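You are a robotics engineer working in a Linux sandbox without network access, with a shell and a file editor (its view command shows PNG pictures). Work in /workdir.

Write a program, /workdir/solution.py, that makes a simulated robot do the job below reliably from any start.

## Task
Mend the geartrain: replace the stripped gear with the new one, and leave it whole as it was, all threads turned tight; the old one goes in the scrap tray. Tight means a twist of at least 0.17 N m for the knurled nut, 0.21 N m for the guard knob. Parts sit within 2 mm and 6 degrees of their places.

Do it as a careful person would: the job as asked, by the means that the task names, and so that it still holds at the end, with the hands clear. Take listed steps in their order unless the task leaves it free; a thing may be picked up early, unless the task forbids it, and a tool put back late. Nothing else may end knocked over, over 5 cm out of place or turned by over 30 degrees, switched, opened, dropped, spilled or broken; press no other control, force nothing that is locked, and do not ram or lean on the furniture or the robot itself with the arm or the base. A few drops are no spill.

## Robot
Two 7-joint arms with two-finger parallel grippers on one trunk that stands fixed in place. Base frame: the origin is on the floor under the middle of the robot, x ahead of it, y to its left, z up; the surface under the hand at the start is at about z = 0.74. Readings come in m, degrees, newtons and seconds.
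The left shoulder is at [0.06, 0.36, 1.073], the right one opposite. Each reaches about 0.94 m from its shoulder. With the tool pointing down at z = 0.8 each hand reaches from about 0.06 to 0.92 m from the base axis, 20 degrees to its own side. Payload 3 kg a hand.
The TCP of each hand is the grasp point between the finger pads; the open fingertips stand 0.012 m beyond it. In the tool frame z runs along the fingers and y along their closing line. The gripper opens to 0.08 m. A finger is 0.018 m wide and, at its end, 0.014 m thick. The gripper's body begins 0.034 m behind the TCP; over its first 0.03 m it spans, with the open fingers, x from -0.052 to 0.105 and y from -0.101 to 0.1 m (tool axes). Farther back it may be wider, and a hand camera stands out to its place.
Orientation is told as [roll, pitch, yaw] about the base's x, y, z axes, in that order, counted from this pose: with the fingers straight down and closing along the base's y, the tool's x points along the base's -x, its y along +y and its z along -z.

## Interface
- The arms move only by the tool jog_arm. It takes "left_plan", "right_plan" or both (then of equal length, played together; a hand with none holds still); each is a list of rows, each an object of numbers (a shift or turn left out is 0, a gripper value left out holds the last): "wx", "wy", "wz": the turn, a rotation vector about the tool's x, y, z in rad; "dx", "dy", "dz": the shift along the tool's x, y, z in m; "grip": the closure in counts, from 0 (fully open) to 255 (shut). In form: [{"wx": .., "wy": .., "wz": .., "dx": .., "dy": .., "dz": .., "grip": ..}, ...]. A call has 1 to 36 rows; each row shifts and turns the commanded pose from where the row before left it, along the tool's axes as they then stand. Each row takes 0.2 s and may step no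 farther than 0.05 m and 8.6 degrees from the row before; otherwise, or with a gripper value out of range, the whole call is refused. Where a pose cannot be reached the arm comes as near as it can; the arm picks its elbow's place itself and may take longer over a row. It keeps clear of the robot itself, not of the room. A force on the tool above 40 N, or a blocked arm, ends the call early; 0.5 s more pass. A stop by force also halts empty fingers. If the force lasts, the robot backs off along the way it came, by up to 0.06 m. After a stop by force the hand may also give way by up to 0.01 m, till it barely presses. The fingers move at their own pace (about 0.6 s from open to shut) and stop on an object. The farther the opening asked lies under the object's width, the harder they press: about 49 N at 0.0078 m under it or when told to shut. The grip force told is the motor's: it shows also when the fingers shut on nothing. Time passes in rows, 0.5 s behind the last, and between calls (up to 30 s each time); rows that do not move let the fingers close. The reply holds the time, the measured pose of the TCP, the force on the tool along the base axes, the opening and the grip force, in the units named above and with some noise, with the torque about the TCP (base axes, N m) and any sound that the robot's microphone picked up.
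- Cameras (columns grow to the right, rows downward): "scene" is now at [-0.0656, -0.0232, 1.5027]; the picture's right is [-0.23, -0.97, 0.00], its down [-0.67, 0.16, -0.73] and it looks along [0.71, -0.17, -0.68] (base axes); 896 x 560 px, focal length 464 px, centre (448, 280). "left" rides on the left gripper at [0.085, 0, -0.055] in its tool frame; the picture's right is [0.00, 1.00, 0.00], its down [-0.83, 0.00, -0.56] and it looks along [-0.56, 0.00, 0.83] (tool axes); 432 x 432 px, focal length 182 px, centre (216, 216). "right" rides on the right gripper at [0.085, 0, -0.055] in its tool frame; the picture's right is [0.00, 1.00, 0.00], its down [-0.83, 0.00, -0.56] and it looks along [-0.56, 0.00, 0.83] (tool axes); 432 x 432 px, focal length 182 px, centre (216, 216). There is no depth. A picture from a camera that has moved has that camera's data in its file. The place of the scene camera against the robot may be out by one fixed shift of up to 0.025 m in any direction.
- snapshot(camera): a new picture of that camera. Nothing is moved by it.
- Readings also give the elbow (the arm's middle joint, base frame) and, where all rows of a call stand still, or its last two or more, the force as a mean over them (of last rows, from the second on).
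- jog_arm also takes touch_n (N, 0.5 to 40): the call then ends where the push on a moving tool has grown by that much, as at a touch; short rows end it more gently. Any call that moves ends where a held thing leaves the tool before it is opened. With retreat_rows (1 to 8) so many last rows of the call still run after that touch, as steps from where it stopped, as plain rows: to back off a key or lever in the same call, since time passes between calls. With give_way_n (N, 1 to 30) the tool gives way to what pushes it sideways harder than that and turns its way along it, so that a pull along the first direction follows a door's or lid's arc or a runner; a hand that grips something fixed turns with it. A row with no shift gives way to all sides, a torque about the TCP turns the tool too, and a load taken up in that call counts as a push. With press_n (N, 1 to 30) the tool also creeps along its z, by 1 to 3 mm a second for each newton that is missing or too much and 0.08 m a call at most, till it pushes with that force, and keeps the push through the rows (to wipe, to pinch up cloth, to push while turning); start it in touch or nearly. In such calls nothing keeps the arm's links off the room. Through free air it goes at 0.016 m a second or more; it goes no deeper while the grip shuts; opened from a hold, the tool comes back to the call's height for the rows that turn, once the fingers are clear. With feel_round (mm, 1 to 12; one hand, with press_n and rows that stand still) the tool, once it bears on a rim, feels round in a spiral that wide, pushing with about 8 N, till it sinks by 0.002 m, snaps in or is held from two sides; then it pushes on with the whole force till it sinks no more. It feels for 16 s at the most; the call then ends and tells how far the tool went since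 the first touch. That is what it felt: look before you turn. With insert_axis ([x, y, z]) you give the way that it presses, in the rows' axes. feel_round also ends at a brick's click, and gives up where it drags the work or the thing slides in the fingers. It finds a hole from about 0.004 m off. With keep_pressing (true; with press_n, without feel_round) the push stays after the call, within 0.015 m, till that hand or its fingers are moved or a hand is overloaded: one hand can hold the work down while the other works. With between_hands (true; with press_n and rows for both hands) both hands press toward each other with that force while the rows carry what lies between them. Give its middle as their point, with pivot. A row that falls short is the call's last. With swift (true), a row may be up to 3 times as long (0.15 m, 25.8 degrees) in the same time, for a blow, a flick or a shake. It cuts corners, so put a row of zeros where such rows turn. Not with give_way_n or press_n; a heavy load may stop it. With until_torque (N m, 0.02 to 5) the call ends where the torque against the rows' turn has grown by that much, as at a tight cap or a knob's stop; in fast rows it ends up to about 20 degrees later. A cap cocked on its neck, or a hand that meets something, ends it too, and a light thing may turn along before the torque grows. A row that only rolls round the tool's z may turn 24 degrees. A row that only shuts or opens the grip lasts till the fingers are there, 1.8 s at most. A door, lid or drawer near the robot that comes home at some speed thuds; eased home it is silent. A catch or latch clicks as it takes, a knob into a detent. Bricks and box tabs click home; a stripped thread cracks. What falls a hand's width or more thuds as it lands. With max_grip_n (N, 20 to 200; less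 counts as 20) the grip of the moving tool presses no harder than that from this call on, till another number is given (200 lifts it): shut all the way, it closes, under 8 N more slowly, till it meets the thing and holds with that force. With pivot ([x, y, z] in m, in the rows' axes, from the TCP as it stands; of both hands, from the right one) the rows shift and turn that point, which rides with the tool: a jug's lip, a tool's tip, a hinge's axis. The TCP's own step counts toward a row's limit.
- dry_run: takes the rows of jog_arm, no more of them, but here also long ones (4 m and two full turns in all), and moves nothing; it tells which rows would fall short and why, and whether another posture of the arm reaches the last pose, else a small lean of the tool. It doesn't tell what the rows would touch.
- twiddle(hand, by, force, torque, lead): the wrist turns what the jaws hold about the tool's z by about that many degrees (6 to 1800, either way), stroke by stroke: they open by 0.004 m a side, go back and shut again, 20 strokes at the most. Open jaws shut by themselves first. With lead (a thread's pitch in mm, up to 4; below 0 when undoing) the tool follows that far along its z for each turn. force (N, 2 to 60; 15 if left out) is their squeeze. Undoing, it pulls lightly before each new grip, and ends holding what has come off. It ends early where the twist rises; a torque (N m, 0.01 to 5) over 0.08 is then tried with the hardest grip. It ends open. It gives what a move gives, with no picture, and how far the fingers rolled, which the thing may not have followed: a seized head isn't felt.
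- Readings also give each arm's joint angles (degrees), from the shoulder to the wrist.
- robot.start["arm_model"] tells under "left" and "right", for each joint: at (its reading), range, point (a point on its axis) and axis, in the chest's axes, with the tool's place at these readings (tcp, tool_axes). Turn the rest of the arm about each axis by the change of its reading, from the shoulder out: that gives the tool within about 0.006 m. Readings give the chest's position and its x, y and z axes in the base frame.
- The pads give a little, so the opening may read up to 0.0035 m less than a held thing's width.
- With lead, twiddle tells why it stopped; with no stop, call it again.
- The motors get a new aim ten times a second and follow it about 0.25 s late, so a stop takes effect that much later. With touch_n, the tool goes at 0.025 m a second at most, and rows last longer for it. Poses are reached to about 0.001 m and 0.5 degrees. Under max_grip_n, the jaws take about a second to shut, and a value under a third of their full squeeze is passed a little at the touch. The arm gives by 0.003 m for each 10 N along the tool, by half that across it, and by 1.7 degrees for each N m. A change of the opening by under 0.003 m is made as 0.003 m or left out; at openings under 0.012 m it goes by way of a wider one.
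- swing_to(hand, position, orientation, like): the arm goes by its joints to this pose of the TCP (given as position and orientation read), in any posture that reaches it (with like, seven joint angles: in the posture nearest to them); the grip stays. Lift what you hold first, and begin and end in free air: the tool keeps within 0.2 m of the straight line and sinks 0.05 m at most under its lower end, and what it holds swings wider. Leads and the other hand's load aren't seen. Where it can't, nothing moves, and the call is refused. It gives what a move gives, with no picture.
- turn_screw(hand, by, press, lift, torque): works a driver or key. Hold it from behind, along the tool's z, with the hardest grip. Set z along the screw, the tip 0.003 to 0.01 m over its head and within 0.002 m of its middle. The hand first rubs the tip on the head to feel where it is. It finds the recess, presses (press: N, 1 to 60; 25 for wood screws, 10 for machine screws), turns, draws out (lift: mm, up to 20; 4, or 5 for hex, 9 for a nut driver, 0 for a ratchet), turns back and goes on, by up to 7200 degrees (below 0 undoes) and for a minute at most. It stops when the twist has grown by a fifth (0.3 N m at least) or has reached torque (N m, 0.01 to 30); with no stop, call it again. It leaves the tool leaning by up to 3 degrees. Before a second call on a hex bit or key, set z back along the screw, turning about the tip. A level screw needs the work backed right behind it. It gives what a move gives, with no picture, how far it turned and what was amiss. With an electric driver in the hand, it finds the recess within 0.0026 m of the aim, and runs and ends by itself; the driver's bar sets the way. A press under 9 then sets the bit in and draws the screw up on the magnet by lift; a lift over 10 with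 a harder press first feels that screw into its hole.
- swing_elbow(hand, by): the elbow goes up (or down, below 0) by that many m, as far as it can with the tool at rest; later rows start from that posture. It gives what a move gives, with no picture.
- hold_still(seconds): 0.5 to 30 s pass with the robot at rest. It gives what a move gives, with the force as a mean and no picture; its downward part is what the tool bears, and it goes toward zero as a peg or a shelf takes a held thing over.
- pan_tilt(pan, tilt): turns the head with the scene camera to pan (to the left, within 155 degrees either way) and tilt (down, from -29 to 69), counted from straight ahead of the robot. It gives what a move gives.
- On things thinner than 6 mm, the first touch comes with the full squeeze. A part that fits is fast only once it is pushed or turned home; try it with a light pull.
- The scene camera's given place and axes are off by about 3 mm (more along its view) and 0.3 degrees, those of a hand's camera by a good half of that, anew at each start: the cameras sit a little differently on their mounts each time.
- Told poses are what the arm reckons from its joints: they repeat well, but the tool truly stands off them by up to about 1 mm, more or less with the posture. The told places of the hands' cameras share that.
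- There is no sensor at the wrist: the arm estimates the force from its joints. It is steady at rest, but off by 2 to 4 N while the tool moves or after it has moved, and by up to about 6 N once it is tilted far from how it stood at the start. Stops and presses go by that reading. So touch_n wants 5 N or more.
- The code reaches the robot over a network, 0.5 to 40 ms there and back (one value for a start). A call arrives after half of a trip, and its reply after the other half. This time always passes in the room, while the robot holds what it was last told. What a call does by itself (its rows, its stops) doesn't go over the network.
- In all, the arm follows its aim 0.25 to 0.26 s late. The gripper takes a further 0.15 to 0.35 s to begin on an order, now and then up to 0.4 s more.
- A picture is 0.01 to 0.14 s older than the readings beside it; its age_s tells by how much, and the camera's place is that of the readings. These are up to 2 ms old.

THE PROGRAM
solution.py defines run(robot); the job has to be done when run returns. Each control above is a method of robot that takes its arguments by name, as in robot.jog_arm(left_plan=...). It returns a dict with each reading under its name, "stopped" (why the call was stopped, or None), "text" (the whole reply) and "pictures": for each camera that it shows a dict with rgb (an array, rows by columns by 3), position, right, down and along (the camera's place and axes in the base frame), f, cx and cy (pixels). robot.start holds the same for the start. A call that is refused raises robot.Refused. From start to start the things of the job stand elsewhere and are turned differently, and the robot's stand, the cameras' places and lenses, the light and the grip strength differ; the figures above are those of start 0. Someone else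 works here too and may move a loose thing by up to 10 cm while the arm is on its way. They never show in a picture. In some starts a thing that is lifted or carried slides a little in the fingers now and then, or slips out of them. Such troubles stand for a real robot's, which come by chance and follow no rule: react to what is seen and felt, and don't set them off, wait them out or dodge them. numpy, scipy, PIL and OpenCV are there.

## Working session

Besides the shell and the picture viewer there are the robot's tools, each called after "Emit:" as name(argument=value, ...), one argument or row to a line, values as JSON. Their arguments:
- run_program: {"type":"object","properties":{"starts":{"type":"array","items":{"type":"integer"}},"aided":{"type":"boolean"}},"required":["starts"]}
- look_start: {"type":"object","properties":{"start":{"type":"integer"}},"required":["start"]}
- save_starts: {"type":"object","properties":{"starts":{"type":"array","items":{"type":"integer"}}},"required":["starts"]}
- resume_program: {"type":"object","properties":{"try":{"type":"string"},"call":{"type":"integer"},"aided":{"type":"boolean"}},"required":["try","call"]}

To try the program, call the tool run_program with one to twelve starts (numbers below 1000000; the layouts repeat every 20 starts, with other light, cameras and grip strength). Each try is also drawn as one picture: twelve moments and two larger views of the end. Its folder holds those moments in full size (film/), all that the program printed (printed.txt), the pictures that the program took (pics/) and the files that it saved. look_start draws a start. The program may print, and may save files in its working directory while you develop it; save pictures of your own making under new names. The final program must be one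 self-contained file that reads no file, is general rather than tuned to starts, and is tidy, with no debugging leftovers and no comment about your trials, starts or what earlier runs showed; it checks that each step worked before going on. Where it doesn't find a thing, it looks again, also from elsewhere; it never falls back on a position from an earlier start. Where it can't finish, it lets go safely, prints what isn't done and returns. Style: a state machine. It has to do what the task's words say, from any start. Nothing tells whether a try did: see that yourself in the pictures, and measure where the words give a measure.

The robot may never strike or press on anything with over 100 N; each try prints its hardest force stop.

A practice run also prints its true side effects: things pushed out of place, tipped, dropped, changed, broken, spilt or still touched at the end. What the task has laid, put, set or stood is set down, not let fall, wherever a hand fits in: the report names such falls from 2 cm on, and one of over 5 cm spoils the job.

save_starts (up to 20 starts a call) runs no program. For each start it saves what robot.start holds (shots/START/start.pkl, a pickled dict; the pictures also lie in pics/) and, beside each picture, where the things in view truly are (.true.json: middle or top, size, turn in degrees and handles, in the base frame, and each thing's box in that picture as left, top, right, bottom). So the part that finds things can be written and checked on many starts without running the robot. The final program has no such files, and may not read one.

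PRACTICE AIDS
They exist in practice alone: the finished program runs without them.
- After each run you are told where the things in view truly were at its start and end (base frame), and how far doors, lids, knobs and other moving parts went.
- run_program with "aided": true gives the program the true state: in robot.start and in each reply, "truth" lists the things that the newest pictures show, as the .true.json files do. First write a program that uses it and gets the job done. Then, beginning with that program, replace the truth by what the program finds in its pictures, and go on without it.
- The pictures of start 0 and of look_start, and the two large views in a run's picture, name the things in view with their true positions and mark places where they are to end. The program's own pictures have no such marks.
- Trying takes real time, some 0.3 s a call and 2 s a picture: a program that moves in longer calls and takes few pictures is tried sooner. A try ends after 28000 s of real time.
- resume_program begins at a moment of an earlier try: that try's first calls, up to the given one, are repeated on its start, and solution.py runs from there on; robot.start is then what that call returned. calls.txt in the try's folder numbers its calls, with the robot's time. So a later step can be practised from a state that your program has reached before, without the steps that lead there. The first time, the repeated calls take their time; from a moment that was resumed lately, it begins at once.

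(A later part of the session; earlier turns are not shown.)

```bash
cd /workdir && grep -E "== STATE|   >|table|shaft|feel_round|rocking" runs/011_start3/log.txt | grep -v "STATE next\|STATE fetch" | sed 's/array//g; s/np.float64//g; s/ o \[.*press_n/ /' | cut -c1-190 | head -120
```

```text
== STATE survey None
== STATE map None
   > note_tray True
   > spot_part (0.6285429000854492, ([ 0.58206607, -0.29620934]), 0.0)
   > note_tray True
   > spot_part None
   > note_tray False
   > spot_part (0.6200653314590454, ([ 0.58222709, -0.2959419 ]), 0.0)
== STATE measure None
   > free_spot (([0.5663342 , 0.00241597]), (0.0))
   > ring_near [0.6661, 0.0175]
   > ring_near [0.6646, 0.0159]
   > ring_near [0.665, 0.018]
   > ring_near [0.6669, 0.0165]
   > ring_near [0.6659, -0.1742]
   > ring_near [0.6642, -0.1758]
   > ring_near [0.6654, -0.174]
   > ring_near [0.6669, -0.1755]
   > free_spot (([ 0.49555818, -0.07919988]), (89.97483824298469))
   table 0.7398 mount [-0.001  -0.0005  0.0006  0.0001 -0.0003 -0.0005] posts [[0.6655, -0.1752], [0.6656, 0.0167]] tray (([0.70461469, 0.10233749]), 1.6365771293640137)
== STATE unscrew right knob
   > ring_near [0.6657, -0.1745]
   > seen_in_hand [0.0002, 0.0]
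== STATE park right knob
   > free_spot (([ 0.57551426, -0.17923501]), (5.0))
   > spot_part (0.42322075366973877, ([ 0.57714763, -0.17832254]), 0.0)
== STATE unscrew left knob
   > ring_near [0.668, 0.0179]
   > seen_in_hand [-0.0015, 0.0]
== STATE park left knob
   > free_spot (([0.57560209, 0.02076497]), (0.0))
   > spot_part (0.4639172852039337, ([0.57537671, 0.0217449 ]), 0.0)
== STATE pick guard
   > seen_in_hand [-0.001, -0.0002]
== STATE park guard
   > free_spot (([ 0.49555818, -0.07919988]), (89.97483824298469))
== STATE identify None
   > ring_near [0.6655, -0.0709]
   > ring_near [0.6655, -0.071]
   > ring_near [0.6656, -0.0716]
   shaft [ 0.6655 -0.0712] [(([ 0.66550615, -0.12519761]), 28), (([ 0.6658088 , -0.02429807]), 20)]
== STATE unscrew nut
   > ring_near [0.6654, -0.07]
   > seen_in_hand [0.0003, 0.0]
== STATE park nut
   > free_spot (([ 0.57556256, -0.06923502]), (10.0))
   > spot_part (0.6335417032241821, ([ 0.57688505, -0.06858308]), 0.0)
== STATE pick collar
   > ring_near None
   > seen_in_hand None
== STATE park collar
   > free_spot (([ 0.57554061, -0.11923501]), (-40.0))
   > spot_part (0.5092164278030396, ([ 0.57571092, -0.11750524]), 0.0)
== STATE pick stripped gear
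   > ring_near [0.6649, -0.0719]
   > seen_in_hand [-0.001, 0.0]
== STATE scrap stripped gear
   > note_tray True
   > note_tray True
   > ring_near [0.7043, 0.1031]
== STATE pick new gear
   > spot_part (0.564852774143219, ([ 0.58174924, -0.29742119]), 0.0)
   > spot_part (0.5481849908828735, ([ 0.58158714, -0.29774147]), 0.0)
   > ring_near [0.5807, -0.2971]
   > seen_in_hand [-0.0011, 0.0]
== STATE fit new gear
   > ring_near [0.6652, -0.0715]
   > seen_in_hand [-0.001, 0.0]
   > ring_near None
   > seen_in_hand None
== STATE pick collar
   > spot_part (0.7059435248374939, ([ 0.5758995 , -0.11736456]), 0.0)
   > spot_part (0.5324496626853943, ([ 0.57562206, -0.11750745]), 0.0)
   > ring_near [0.5761, -0.116]
   > seen_in_hand [-0.001, 0.0]
== STATE fit collar
   > ring_near [0.6661, -0.0708]
   > seen_in_hand [-0.0, 0.0]
288 fit<<module><_run_code t 513.3 p [0.6654, -0.0711, 0.7967] ': 9, 'feel_round': 4} stopped in row 2: it sank and bears again, or is held from two sides; the c ['the right tool went since 
   > ring_near None
   > seen_in_hand None
== STATE pick nut
   > spot_part (0.7607782483100891, ([ 0.57645515, -0.06856642]), 0.0)
   > spot_part (0.6321053504943848, ([ 0.57638411, -0.06879113]), 0.0)
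   > ring_near [0.5764, -0.0689]
   > seen_in_hand [-0.0004, 0.0]
== STATE fit nut
   > ring_near [0.6667, -0.0713]
   > seen_in_hand [-0.0014, 0.0]
== STATE tighten nut
   > stands_twist True
   > ring_near [0.6654, -0.0712]
   > sits_home True
== STATE pick guard
   > seen_in_hand [-0.0004, 0.0]
== STATE fit guard
   > seen_in_hand [0.0003, 0.0]
   > seen_in_hand [0.0006, 0.0001]
== STATE pick right knob
   > spot_part (0.5965050458908081, ([ 0.57738706, -0.17810325]), 0.0)
   > spot_part (0.37765932083129883, ([ 0.5773986 , -0.17850761]), 0.0)
   > ring_near [0.5778, -0.1778]
   > seen_in_hand [0.001, 0.0]
== STATE fit right knob
   > ring_near [0.6671, -0.1753]
   > seen_in_hand [-0.0005, 0.0]
== STATE tighten right knob
   > stands_twist True
   > ring_near [0.6656, -0.1753]
   > sits_home True
== STATE pick left knob
   > spot_part (0.5716238021850586, ([0.57518101, 0.02177155]), 0.0)
   > spot_part (0.38380324840545654, ([0.57492668, 0.02153104]), 0.0)
   > ring_near [0.5762, 0.0218]
   > seen_in_hand [0.0012, 0.0]
== STATE fit left knob
   > ring_near [0.665, 0.0176]
   > seen_in_hand [-0.0001, 0.0]
== STATE tighten left knob
   > stands_twist True
```

```bash
cd /workdir && wc -l part1.py part2.py part3.py dev.py && cat build.sh && cat part1.py
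```

```text
  320 part1.py
  305 part2.py
  613 part3.py
   59 dev.py
 1297 total
cat part1.py part2.py part3.py > core.py; cat core.py "$@" > solution.py; python3 -c "import ast;ast.parse(open('solution.py').read())"
"""Mend the geartrain: take it apart, swap the stripped gear for the new one, and screw it together again.

The right hand does the work, guided by its own camera. A state machine takes each part through one errand
(park it, scrap it or fit it) and goes back to looking for the part whenever it is not where it should be.
Lengths are in metres and angles in degrees.
"""
from dataclasses import dataclass
from enum import Enum, auto

import cv2
import numpy as np
from scipy import ndimage, optimize
from scipy.spatial.transform import Rotation


@dataclass(frozen=True)
class Kind:
    """Shape of a part: its top face is a ring from bore to rim; it is gripped with the TCP `hold` above its foot."""
    height: float
    radius: float
    rim: float
    bore: float
    width: float
    hold: float


KNOB = Kind(height=0.019, radius=0.015, rim=0.0128, bore=0.0041, width=0.0288, hold=0.015)
NUT = Kind(height=0.013, radius=0.012, rim=0.0111, bore=0.0043, width=0.0217, hold=0.014)
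COLLAR = Kind(height=0.008, radius=0.012, rim=0.0120, bore=0.0043, width=0.0229, hold=0.0138)
GEAR = Kind(height=0.022, radius=0.028, rim=0.0128, bore=0.0069, width=0.0253, hold=0.025)
GUARD = Kind(height=0.005, radius=0.029, rim=0.0290, bore=0.0048, width=0.0136, hold=0.020)

# The geartrain. Heights count from the table.
PLATE_HALF, PLATE_TOP = (0.124, 0.045), 0.018
GUARD_HALF, HANDLE_HALF, HANDLE_TOP = (0.113, 0.0287), (0.021, 0.008), 0.027
POST_OFFSET, POST_TOP, SHAFT_TOP = 0.096, 0.091, 0.061
SEAT = {GEAR: 0.020, COLLAR: 0.042, NUT: 0.050, GUARD: 0.075, KNOB: 0.080}
TEETH, TEETH_TOP, PITCH_RADIUS_PER_TOOTH = 26, 0.010, 0.001
THREAD_PITCH, THREAD_LENGTH = 0.00125, 0.0075
TRAY_HALF, TRAY_TOP, TRAY_FLOOR = (0.06, 0.05), 0.028, 0.004

# The robot.
TABLE_GUESS = 0.74
SHOULDER, UPRIGHT_REACH, WRIST_LENGTH = np.array([0.06, -0.36]), 0.79, 0.19
LEFT_HAND_REST = (0.42, 0.42, 1.12)
TOOL_DOWN = np.diag([-1.0, 1.0, -1.0])
FINGER_TIP, PALM, FULL_OPENING = 0.0124, 0.034, 0.08
ROWS_ABOVE_FINGERS, ROWS_ABOVE_PALM = 262, 362


class Trouble(Exception):
    """A step did not work out and has to be tried anew."""


class Dropped(Trouble):
    """The part left the fingers."""


class GiveUp(Exception):
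    """The job cannot be finished."""


# ---------------------------------------------------------------------------------------------- geometry

def unit(angle):
    return np.array([np.cos(np.radians(angle)), np.sin(np.radians(angle))])


def bearing(vector):
    return np.degrees(np.arctan2(vector[1], vector[0]))


def distance(a, b):
    return float(np.linalg.norm(np.subtract(a, b)))


def wrap(angle, period=360.0):
    return (angle + period / 2) % period - period / 2


def placed(local, centre, angle):
    """Points of a frame that stands at `centre`, turned by `angle`."""
    return np.asarray(centre) + np.asarray(local) @ np.array([unit(angle), unit(angle + 90)])


def grid(centre, half, step):
    ticks = np.arange(-round(half / step), round(half / step) + 1) * step
    return np.dstack(np.meshgrid(centre[0] + ticks, centre[1] + ticks, indexing='ij'))


def polar(centre, radii, count=72):
    return np.asarray(centre) + np.multiply.outer(radii, unit(np.arange(count) * 360 / count).T)


def slab(centre, angle, half, top):
    """Points that cover the top of a box."""
    along, across = (np.linspace(-h, h, int(h / 0.003) + 2) for h in half)
    points = placed(np.dstack(np.meshgrid(along, across)).reshape(-1, 2), centre, angle)
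    return np.c_[points, np.full(len(points), top)]


def disc(centre, radius, top):
    """Points that cover the top of a cylinder."""
    points = polar(centre, np.array([radius / 2, radius]), 24).reshape(-1, 2)
    return np.c_[points, np.full(len(points), top)]


def wrist_range(xy):
    """The yaws that the wrist can take over a place."""
    outward = bearing(xy - SHOULDER)
    return outward - 80, outward + 140


def lean_at(xy):
    """How far (rad) the tool has to lean outward to reach a place."""
    return float(np.clip((distance(xy, SHOULDER) - UPRIGHT_REACH) / WRIST_LENGTH, 0, 0.6))


def tool_axes(xy, yaw):
    lean = Rotation.from_rotvec(np.r_[lean_at(xy) * unit(bearing(xy - SHOULDER) - 90), 0.0])
    return (lean * Rotation.from_euler('z', yaw, degrees=True)).as_matrix() @ TOOL_DOWN


def clearance(obstacles, position, axes, opening):
    """Room between the hand and the tops of the obstacles; room below the hand counts fourfold."""
    points = obstacles - position
    points[:, 2] = np.minimum(points[:, 2], 0.06)
    x, y, z = (points @ axes).T
    thickness = np.interp(z, (-PALM, FINGER_TIP), (0.026, 0.014))
    fingers = np.max([abs(x) - 0.0105, abs(y) - opening / 2 - thickness, 4 * (z - FINGER_TIP)], axis=0)
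    palm = np.max([abs(x) - 0.052, abs(y) - 0.101, 4 * (z + PALM)], axis=0)
    camera = np.max([-x, x - 0.105, abs(y) - 0.022, 4 * (z + PALM)], axis=0)
    return min(fingers.min(), palm.min(), camera.min())


def robust_solve(matrix, values, weights, scale=0.0003):
    """Weighted least squares that discounts outliers; gives the solution and the residuals."""
    trust = weights
    for _ in range(6):
        solution = np.linalg.lstsq(matrix * trust[:, None], values * trust, rcond=None)[0]
        residuals = matrix @ solution - values
        trust = weights / np.hypot(1, residuals / scale)
    return solution, residuals


# ------------------------------------------------------------------------------------------------ vision

class View:
    """A picture with its camera. `mount` corrects the camera's place and axes, `white` its colour cast."""

    def __init__(self, picture, mount=np.zeros(6), white=np.ones(3), rows=None):
        axes = np.array([picture['right'], picture['down'], picture['along']], float)
        self.picture = picture
        self.position = np.array(picture['position'], float) + mount[:3] @ axes
        self.axes = Rotation.from_rotvec(mount[3:]).as_matrix() @ axes
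        self.focal = picture['f']
        self.middle = np.array([picture['cx'], picture['cy']]) - 0.5
        self.white = white
        self.rows = rows or len(picture['rgb'])

    def pixel(self, points):
        ahead = (np.asarray(points) - self.position) @ self.axes.T
        return self.focal * ahead[..., :2] / np.maximum(ahead[..., 2:], 1e-3) + self.middle

    def on_level(self, pixel, z):
        ray = np.r_[(pixel - self.middle) / self.focal, 1.0] @ self.axes
        return self.position[:2] + ray[:2] * (z - self.position[2]) / ray[2]

    def sample(self, xy, z):
        """Colours at a 2-D array of places on the level z, and which of them the picture shows."""
        rgb = np.asarray(self.picture['rgb'], np.float32)
        pixels = self.pixel(np.dstack([xy, np.full(xy.shape[:2], z)])).astype(np.float32)
        seen = ((pixels >= 1) & (pixels < (rgb.shape[1] - 2, self.rows - 2))).all(-1)
        colours = cv2.remap(rgb, pixels.clip(-10, 2000), None, cv2.INTER_CUBIC, borderMode=cv2.BORDER_REPLICATE)
        return (colours.clip(0, 255) / self.white).astype(np.float32), seen

    def colour(self, centre, radii, z):
        return np.median(self.sample(polar(centre, np.array(radii)), z)[0].reshape(-1, 3), axis=0)


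def redness(rgb):
    return np.log((rgb[..., 0] + 10) / (rgb[..., 1] + 10))


def yellowness(rgb):
    return np.log((np.minimum(rgb[..., 0], rgb[..., 1]) + 10) / (rgb[..., 2] + 10))


def blobs(mask, xy):
    """The connected patches of a mask as arrays of places, largest first."""
    labels, _ = ndimage.label(ndimage.binary_opening(mask))
    sizes = np.bincount(labels.ravel())[1:]
    return [xy[labels == k + 1] for k in np.argsort(-sizes)[:5]]


def bounding_box(points):
    """Centre, direction of the long side, and half sizes of the smallest rectangle round the points."""
    centre, size, angle = cv2.minAreaRect((points * 1000).astype(np.float32))
    return np.array(centre) / 1000, wrap(angle + 90 * (size[0] < size[1]), 180), np.sort(size)[::-1] / 2000


def balanced(view, centre, half, z):
    """The colour cast of a camera, taking the table round `centre` for grey."""
    rgb, seen = view.sample(grid(centre, half, 0.005), z)
    typical = np.exp(np.median(np.log(rgb[seen] + 1) - np.log(rgb[seen] + 1).mean(-1, keepdims=True), axis=0))
    return view.white * typical


def geartrain_guesses(view, table):
    """Middles of the green and yellow patches on the table that are about as large as the geartrain."""
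    step = 0.004
    xy = grid((0.65, -0.1), 0.55, step)
    rgb, seen = view.sample(xy, table + 0.04)
    green = (redness(rgb) < -0.2) & (rgb[..., 1] > rgb[..., 2])
    olive = (yellowness(rgb) > 0.45) & (redness(rgb) < 0.25)
    patches = blobs(ndimage.binary_closing((green | olive) & seen & (xy[..., 0] > 0.3), iterations=2), xy)
    return [bounding_box(patch)[0] for patch in patches if 0.006 < len(patch) * step ** 2 < 0.08]


def find_rings(view, kind, centre, z, reach):
    """Places within reach where the level z shows the two circles of a part's top face, as (score, xy), best first."""
    step = 0.0006 if reach < 0.05 else 0.0008
    xy = grid(centre, reach + kind.rim + 0.004, step)
    rgb, seen = view.sample(xy, z)
    gx, gy = np.gradient(cv2.GaussianBlur(np.log(rgb + 15), (0, 0), 0.0005 / step), step * 1000, axis=(0, 1))
    energy = (gx ** 2 + gy ** 2).sum(-1)
    scale = seen / (energy + 0.0027)
    offset = grid((0, 0), kind.rim + 0.003, step)
    radius, angle = np.hypot(offset[..., 0], offset[..., 1]), np.arctan2(offset[..., 1], offset[..., 0])

    def band(middle, width):
        weights = np.exp(-0.5 * ((radius - middle) / width) ** 2)
        return weights / weights.sum()

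    def gather(field, kernel):
        return cv2.filter2D((field * scale).astype(np.float32), -1, kernel.astype(np.float32))

    circles = (band(kind.bore, 0.0005) + band(kind.rim, 0.0006)) / 2
    face = band((kind.bore + kind.rim) / 2, (kind.rim - kind.bore) / 10)
    score = (gather((gx ** 2 - gy ** 2).sum(-1), circles * np.cos(2 * angle))
             + gather(2 * (gx * gy).sum(-1), circles * np.sin(2 * angle)) - gather(energy, face) / 4)
    peaks = (score == cv2.dilate(score, np.ones((13, 13), np.uint8))) & (score > 0.25)
    peaks &= np.linalg.norm(xy - centre, axis=-1) < reach
    return sorted(zip(score[peaks].tolist(), xy[peaks]), key=lambda peak: -peak[0])[:12]


def fit_ring(view, kind, centre, z):
    """The exact middle of a part's top face, from the edges of its bore and rim."""
    count = 72
    outward = unit(np.arange(count) * 360 / count).T
    offsets = np.linspace(-0.0022, 0.0022, 45)
    for _ in range(3):
        matrix, values, weights = [], [], []
        for radius, which in ((kind.bore, (1, 0)), (kind.rim, (0, 1))):
            rgb, seen = view.sample(polar(centre, radius + offsets, count), z)
            slope = ndimage.gaussian_filter(np.sqrt(rgb), (3, 0.7, 0), order=(1, 0, 0), mode=('nearest', 'wrap', 'nearest'))
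            slope = np.linalg.norm(slope, axis=-1) * seen * np.exp(-0.5 * (offsets[:, None] / 0.002) ** 2)
            fluted = kind is KNOB and radius == kind.rim
            matrix.append(np.c_[outward, np.tile(which, (count, 1))])
            values.append(offsets[slope.argmax(0)])
            weights.append(np.minimum(slope.max(0) / (np.median(slope.max(0)) + 1e-6), 1) * (0.3 if fluted else 1))
        centre = centre + robust_solve(np.vstack(matrix), np.concatenate(values), np.concatenate(weights))[0][:2]
    return centre


def find_teeth(view, centre, z, count):
    """Direction of a tooth, and how plainly (0 to 1) a gear with that many teeth shows."""
    samples = 10 * count
    radii = count * PITCH_RADIUS_PER_TOOTH + np.array([-0.0045, -0.0035, -0.0008, 0, 0.0008])
    rgb, seen = view.sample(polar(centre, radii, samples), z)
    rgb = np.log(rgb + 15)
    face = ndimage.uniform_filter1d(rgb[:2].mean(0), 10, axis=0, mode='wrap')
    gaps = np.linalg.norm(rgb[2:].mean(0) - face, axis=-1)
    gaps -= ndimage.uniform_filter1d(gaps, 10, mode='wrap')
    gaps *= seen.all(0) / np.sqrt(ndimage.uniform_filter1d(gaps ** 2, 20, mode='wrap').clip(0) + 0.0004)
    wave = -np.sqrt(2) * np.mean(gaps * np.exp(2j * np.pi * count * np.arange(samples) / samples))
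    return np.degrees(np.angle(wave)) / count, abs(wave)


def fit_guard(view, centre, angle, z):
    """Middle, direction and excess half width of the guard, from its long edges and the hole nearest the camera."""
    side = 1 if (view.position[:2] - centre) @ unit(angle) > 0 else -1
    along = side * np.linspace(0.015, 0.095, 24)
    ring = unit(np.arange(24) * 15).T
    points = np.vstack([np.c_[along, np.full(24, GUARD_HALF[1])], np.c_[along, np.full(24, -GUARD_HALF[1])],
                        (side * POST_OFFSET, 0) + GUARD.bore * ring])
    normals = np.vstack([np.tile((0, 1), (24, 1)), np.tile((0, -1), (24, 1)), -ring])
    hole = np.arange(72) >= 48
    matrix = np.c_[normals, points[:, 0] * normals[:, 1] - points[:, 1] * normals[:, 0], ~hole, hole]
    for span in (0.006, 0.004, 0.003, 0.003):
        offsets = np.arange(-span, span, 0.0001)
        rgb, seen = view.sample(placed(points + np.multiply.outer(offsets, normals), centre, angle), z)
        fall = -ndimage.gaussian_filter1d(yellowness(rgb), 4, axis=0, order=1) * seen
        plain = fall.max(0) > 0.006
        shift, residuals = robust_solve(matrix, offsets[fall.argmax(0)], plain + 1e-3, span / 8)
        centre, angle = placed(shift[:2], centre, angle), angle + np.degrees(shift[2])
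    agreed = plain & (abs(residuals) < 0.0007)
    if agreed[hole].mean() < 0.6 or min(agreed[:24].mean(), agreed[24:48].mean()) < 0.5:
        return None
    return centre, angle, shift[3]


def find_box(view, tint, least, half, centre, z, tolerance):
    """Middle and direction of a coloured rectangle of known size on the level z, or None."""
    xy = grid(centre, 0.3, 0.0015)
    rgb, seen = view.sample(xy, z)
    for patch in blobs((tint(rgb) > least) & seen, xy):
        middle, angle, size = bounding_box(patch)
        if np.all(abs(size - half) < tolerance) and len(patch) * 0.0015 ** 2 > 2 * half[0] * half[1]:
            return middle, angle
    return None


def bare_table(view, xy, z):
    """Which places show smooth, grey table top, and which the picture shows at all."""
    rgb, seen = view.sample(xy, z)
    log = cv2.GaussianBlur(np.log(rgb + 15), (0, 0), 1.0)
    rough = np.linalg.norm(np.gradient(log, axis=(0, 1)), axis=(0, 3)) > 0.045
    tinted = np.ptp(cv2.GaussianBlur(log, (0, 0), 1.5), axis=-1) > 0.09
    return seen & ~rough & ~tinted, seen
```

```bash
cd /workdir && cat part2.py
```

```text
def calibrate(sightings, places, z):
    """Camera mount and feature places that best explain sightings (picture, feature number, pixel) on the level z."""
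    def misfit(guess):
        mount, lift, features = guess[:6], guess[6], guess[7:].reshape(-1, 2)
        errors = [(View(picture, mount).on_level(pixel, z + lift) - features[k]) / (0.002 * (picture['position'][2] - z))
                  for picture, k, pixel in sightings]
        return np.r_[np.ravel(errors), mount[:3] / 0.003, mount[3:] / 0.004, lift / 0.0003]

    best = optimize.least_squares(misfit, np.r_[np.zeros(7), np.ravel(places)], x_scale=0.001, loss='soft_l1').x
    return best[:6], best[7:].reshape(-1, 2)


# --------------------------------------------------------------------------------------------------- arm

def row(shift=(0, 0, 0), turn=(0, 0, 0)):
    return {key: float(value) for key, value in zip(('dx', 'dy', 'dz', 'wx', 'wy', 'wz'), (*shift, *turn))}


def grip_row(opening):
    return {**row(), 'grip': float(np.clip(255 * (1 - opening / FULL_OPENING), 0, 255))}


def twist_rows(clockwise, per_row=22.5):
    """Rows that roll the tool and follow the lead of the thread."""
    count = int(np.ceil(abs(clockwise) / per_row))
    return [row((0, 0, THREAD_PITCH * clockwise / 360 / count), (0, 0, np.radians(clockwise) / count))] * count


def read_axes(orientation):
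    return Rotation.from_euler('xyz', orientation, degrees=True).as_matrix() @ TOOL_DOWN


class Arm:
    """The right arm. Rows start from the commanded pose, so that pose is tracked as the aim."""

    def __init__(self, robot):
        self.robot = robot
        self.reading = robot.start
        self.load_width = None
        self.aim, self.aim_axes = self.position, self.axes

    @property
    def position(self):
        return np.array(self.reading['right_position'], float)

    @property
    def axes(self):
        return read_axes(self.reading['right_orientation'])

    @property
    def opening(self):
        return self.reading['right_gripper_width']

    @property
    def yaw(self):
        middle = np.mean(wrist_range(self.aim[:2]))
        return middle + wrap(bearing(-self.aim_axes[:, 0]) - middle)

    def adopt(self, share=1.0):
        """Pull the aim toward the measured pose; right only while nothing loads the hand."""
        turn = Rotation.from_matrix(self.aim_axes.T @ self.axes).as_rotvec()
        self.aim = self.aim + share * (self.position - self.aim)
        self.aim_axes = self.aim_axes @ Rotation.from_rotvec(share ** 2 * turn).as_matrix()

    def note(self, reading):
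        self.reading = reading
        if self.load_width and self.opening < self.load_width - 0.006:
            self.load_width = None
            self.adopt()
            raise Dropped('it slipped out of the fingers')

    def play(self, rows, **options):
        """Run the rows; tell whether something stopped them."""
        for first in range(0, len(rows), 36):
            plan = rows[first:first + 36]
            reading = self.robot.jog_arm(right_plan=plan, **options)
            for step in plan:
                self.aim = self.aim + self.aim_axes @ [step['dx'], step['dy'], step['dz']]
                self.aim_axes = self.aim_axes @ Rotation.from_rotvec([step['wx'], step['wy'], step['wz']]).as_matrix()
            self.note(reading)
            if reading['stopped'] or 'feel_round' in options:
                self.adopt()
                return bool(reading['stopped'])
            if 'press_n' in options:
                self.aim[2] = self.position[2]
        return False

    def rows_through(self, waypoints, step):
        """Rows that lead the aim through waypoints (position, yaw) in straight lines."""
        rows, position, axes, yaw = [], self.aim, self.aim_axes, self.yaw
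        for goal, goal_yaw in waypoints:
            count = int(max(distance(goal, position) / step, abs(goal_yaw - yaw) / 8)) + 1
            for *point, yaw in np.linspace((*position, yaw), (*goal, goal_yaw), count + 1)[1:]:
                turn = Rotation.from_matrix(axes.T @ tool_axes(np.array(point[:2]), yaw)).as_rotvec()
                pieces = int(np.degrees(np.linalg.norm(turn)) / 8.4) + 1
                for _ in range(pieces):
                    rows.append(row((point - position) @ axes / pieces, turn / pieces))
                    axes = axes @ Rotation.from_rotvec(turn / pieces).as_matrix()
                position = np.array(point)
        return rows

    def follow(self, waypoints, step=0.025, **options):
        """Go through free air."""
        stopped = self.play(self.rows_through(waypoints, step), **options)
        if stopped or distance(self.position, self.aim) > 0.005:
            self.adopt()
            raise Trouble('the hand did not get where it was going')
        self.adopt(0.5)

    def move(self, xy, z, yaw=None, **options):
        self.follow([(np.r_[xy, z], self.yaw if yaw is None else yaw)], **options)

    def shift(self, xy, z, step=0.004, **options):
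        """Go a short way, maybe in touch with something; tell whether that stopped the hand."""
        return self.play(self.rows_through([(np.r_[xy, z], self.yaw)], step), **options)

    def feel_down(self, z, touch_n=7):
        """Sink till the hand touches, at most to a little under z; tell how far above z it stands."""
        if self.aim[2] > z + 0.012 and self.shift(self.aim[:2], z + 0.008, touch_n=touch_n):
            return self.position[2] - z
        self.shift(self.aim[:2], z - 0.005, step=0.002, touch_n=touch_n)
        return self.position[2] - z

    def roll_to(self, yaw):
        """Spin the open hand about its own axis."""
        rows = [{**step, 'dz': 0.0} for step in twist_rows(self.yaw - yaw)] if abs(self.yaw - yaw) > 1 else []
        if self.play(rows):
            raise Trouble('the wrist was stopped')
        self.adopt(0.5)

    def open(self, opening):
        self.load_width = None
        self.play([grip_row(opening)])

    def shut(self):
        self.play([grip_row(0)])

    def comes_along(self, lift):
        """Pull gently at the gripped part; if its thread holds it, give way again."""
        start = self.position[2]
        self.play([row((0, 0, -lift / 2))] * 2 + [row()])
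        if self.position[2] - start > 0.4 * lift:
            return True
        self.shift(self.aim[:2], start)
        return False

    def picture(self, camera='right'):
        self.note(self.robot.hold_still(seconds=0.5))
        return self.robot.snapshot(camera=camera)['pictures'][camera]

    def rest_left_hand(self):
        way = (LEFT_HAND_REST - np.array(self.reading['left_position'])) @ read_axes(self.reading['left_orientation'])
        count = int(np.linalg.norm(way) / 0.04) + 1
        self.note(self.robot.jog_arm(left_plan=[row(way / count)] * count))


# ------------------------------------------------------------------------------------------------- bench

@dataclass(eq=False)
class Part:
    """A part, its place on the geartrain (home), and where it is now; `foot` counts from the table."""
    name: str
    kind: Kind
    home: np.ndarray
    xy: np.ndarray
    foot: float
    angle: float = 0.0
    mounted: bool = False
    held: bool = False
    rusty: bool = False

    def points(self, table):
        foot = table + self.foot
        if self.kind is GUARD:
            return np.vstack([slab(self.xy, self.angle, GUARD_HALF, foot + GUARD.height),
                              slab(self.xy, self.angle, HANDLE_HALF, foot + HANDLE_TOP)])
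        if self.kind is GEAR:
            return np.vstack([disc(self.xy, GEAR.radius, foot + TEETH_TOP), disc(self.xy, GEAR.rim, foot + GEAR.height)])
        return disc(self.xy, self.kind.radius, foot + self.kind.height)

    def fits(self, view, xy, z):
        """Whether the ring that shows at xy has this part's colour."""
        kind = self.kind
        face = view.colour(xy, np.linspace(kind.bore, kind.rim, 7)[2:5], z)
        if kind is GEAR and find_teeth(view, xy, z - GEAR.height + TEETH_TOP, TEETH)[1] < (0.12 if self.rusty else 0.25):
            return False
        if kind is NUT:
            return yellowness(face) > 0.2
        return redness(face) > 0.1 if self.rusty else abs(redness(face)) < 0.15 and abs(yellowness(face)) < 0.3


def inside(xy, centre, angle, half):
    return bool(np.all(abs(np.array([unit(angle), unit(angle + 90)]) @ (xy - centre)) < half))


class Bench:
    """What is known of the table and the things on it."""
    CELL = 0.002

    def __init__(self, knob_places):
        self.table = TABLE_GUESS
        self.parts = []
        self.shafts = []
        self.tray = None
        self.set_posts(knob_places)
        self.cells = grid(self.centre, 0.45, self.CELL)
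        self.bare = np.zeros(self.cells.shape[:2], bool)
        self.seen = np.zeros(self.cells.shape[:2], bool)
        self.clutter = np.empty((0, 3))

    def set_posts(self, places):
        self.posts = sorted(places, key=lambda xy: xy[1])
        self.centre = np.mean(self.posts, axis=0)
        self.angle = bearing(self.posts[1] - self.posts[0])
        self.facing = self.angle - 90

    def at(self, left, front):
        return placed((left, front), self.centre, self.angle)

    def add_view(self, view):
        bare, seen = bare_table(view, self.cells, self.table)
        self.bare |= bare
        self.seen |= seen

    def finish_map(self):
        """Keep the one large bare patch, and take what stands behind the geartrain for tall."""
        labels, _ = ndimage.label(ndimage.binary_opening(self.bare, iterations=2))
        self.bare = labels == np.bincount(labels.ravel())[1:].argmax() + 1
        specks, _ = ndimage.label(~self.bare)
        self.bare |= np.bincount(specks.ravel())[specks] < 15
        covered = ~self.bare & ((self.cells - self.centre) @ unit(self.facing) > 0.07)
        for xy, radius in [(self.tray[0], 0.09)] + [(part.xy, 0.05) for part in self.parts]:
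            covered &= np.linalg.norm(self.cells - xy, axis=-1) > radius
        tops = np.minimum(2 * self.CELL * ndimage.distance_transform_edt(covered), 0.16)
        self.clutter = np.dstack([self.cells, tops])[::4, ::4][(covered & self.seen)[::4, ::4]]

    def obstacles(self, apart_from=None):
        """Points on top of everything that the hand could meet, apart from one part and the shaft that it is on."""
        table = self.table
        things = [self.clutter + (0, 0, table), slab(self.centre, self.angle, PLATE_HALF, table + PLATE_TOP)]
        things += [disc(post, 0.008, table + POST_TOP) for post in self.posts]
        for xy, count in self.shafts:
            things.append(disc(xy, NUT.radius, table + SEAT[NUT] + NUT.height))
            things.append(disc(xy, (count + 2) * PITCH_RADIUS_PER_TOOTH, table + SEAT[GEAR] + TEETH_TOP))
        if not self.shafts:
            things.append(slab(self.centre, self.angle, (0.08, 0.03), table + SEAT[NUT] + NUT.height))
        if self.tray:
            box = slab(*self.tray, TRAY_HALF, table + TRAY_TOP)
            things.append(box[[not inside(point[:2], *self.tray, np.subtract(TRAY_HALF, 0.006)) for point in box]])
        things += [part.points(table) for part in self.parts if not part.held and part is not apart_from]
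        return np.vstack(things)

    def ground(self, xy, apart_from):
        """Height above the table of the flat thing on which a loose part would stand at xy."""
        levels = [0.0]
        if inside(xy, self.centre, self.angle, PLATE_HALF):
            levels.append(PLATE_TOP)
        if self.tray and inside(xy, *self.tray, TRAY_HALF):
            levels.append(TRAY_FLOOR)
        for part in self.parts:
            if part.kind is GUARD and part is not apart_from and inside(xy, part.xy, part.angle, GUARD_HALF):
                levels.append(part.foot + GUARD.height)
        return max(levels)

    def best_yaw(self, part, xy, z, opening, yaws=None):
        """The yaw that leaves the hand most room with its TCP at xy, z, and that room."""
        obstacles = self.obstacles(part)
        reach = np.linalg.norm(obstacles[:, :2] - xy, axis=1)
        obstacles = obstacles[(reach > part.kind.radius + 0.001) & (reach < 0.16)]
        low, high = wrist_range(xy)
        yaws = [yaw for yaw in (np.arange(-180, 240, 5.0) if yaws is None else yaws) if low <= yaw <= high]
        rooms = [min(0.012, clearance(obstacles, np.r_[xy, z], tool_axes(xy, yaw), opening)) if len(obstacles) else 0.012
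                 for yaw in yaws]
        return max(zip(yaws, rooms), key=lambda pair: pair[1] - 2e-5 * abs(pair[0] - self.facing - 10))

    def safe_height(self, obstacles, xy, yaw, load):
        """The lowest height at which the TCP may pass over xy with its load."""
        along, across = abs((obstacles[:, :2] - xy) @ np.array([unit(yaw), unit(yaw + 90)]).T).T
        below = max(FINGER_TIP, load.kind.hold if load else 0) + 0.03 * lean_at(xy)
        reach = GUARD_HALF[0] + 0.012 if load and load.kind is GUARD else 0.042
        under_fingers = obstacles[(along < reach) & (across < (0.05 if load else 0.07)), 2]
        under_palm = obstacles[(along < 0.115) & (across < 0.115), 2]
        return max(np.max(under_fingers, initial=self.table + TRAY_TOP) + below + 0.009,
                   np.max(under_palm, initial=self.table) - PALM + 0.012 + 0.1 * lean_at(xy))

    def free_spot(self, part, near, taken=()):
        """The free place nearest to `near` where the part can be set down and picked up again."""
        free = self.bare.copy()
        things = [other.points(0) for other in self.parts if not other.held and not other.mounted and other is not part]
        for points in things + [slab(*self.tray, TRAY_HALF, 0), *taken]:
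            index = np.round((points[:, :2] - self.cells[0, 0]) / self.CELL).astype(int).clip(0, len(free) - 1)
            free[index[:, 0], index[:, 1]] = False
        room = ndimage.distance_transform_edt(free) * self.CELL
        line = np.linspace(-0.088, 0.088, 9) if part.kind is GUARD else np.zeros(1)
        spots = [self.at(left, front) for left in np.arange(-0.32, 0.25, 0.01) for front in np.arange(0.09, 0.26, 0.005)]
        for spot in sorted(spots, key=lambda xy: distance(xy, near)):
            index = np.round((spot + np.outer(line, unit(self.angle)) - self.cells[0, 0]) / self.CELL).astype(int)
            if room[index[:, 0], index[:, 1]].min() > max(0.039, part.kind.radius + 0.011) and not lean_at(spot):
                yaws = [self.angle] if part.kind is GUARD else None
                yaw, gap = self.best_yaw(part, spot, self.table + part.kind.hold, part.kind.width + 0.022, yaws)
                if gap > 0.006:
                    return spot, yaw
        raise GiveUp(f'there is no free place for the {part.name}')
```

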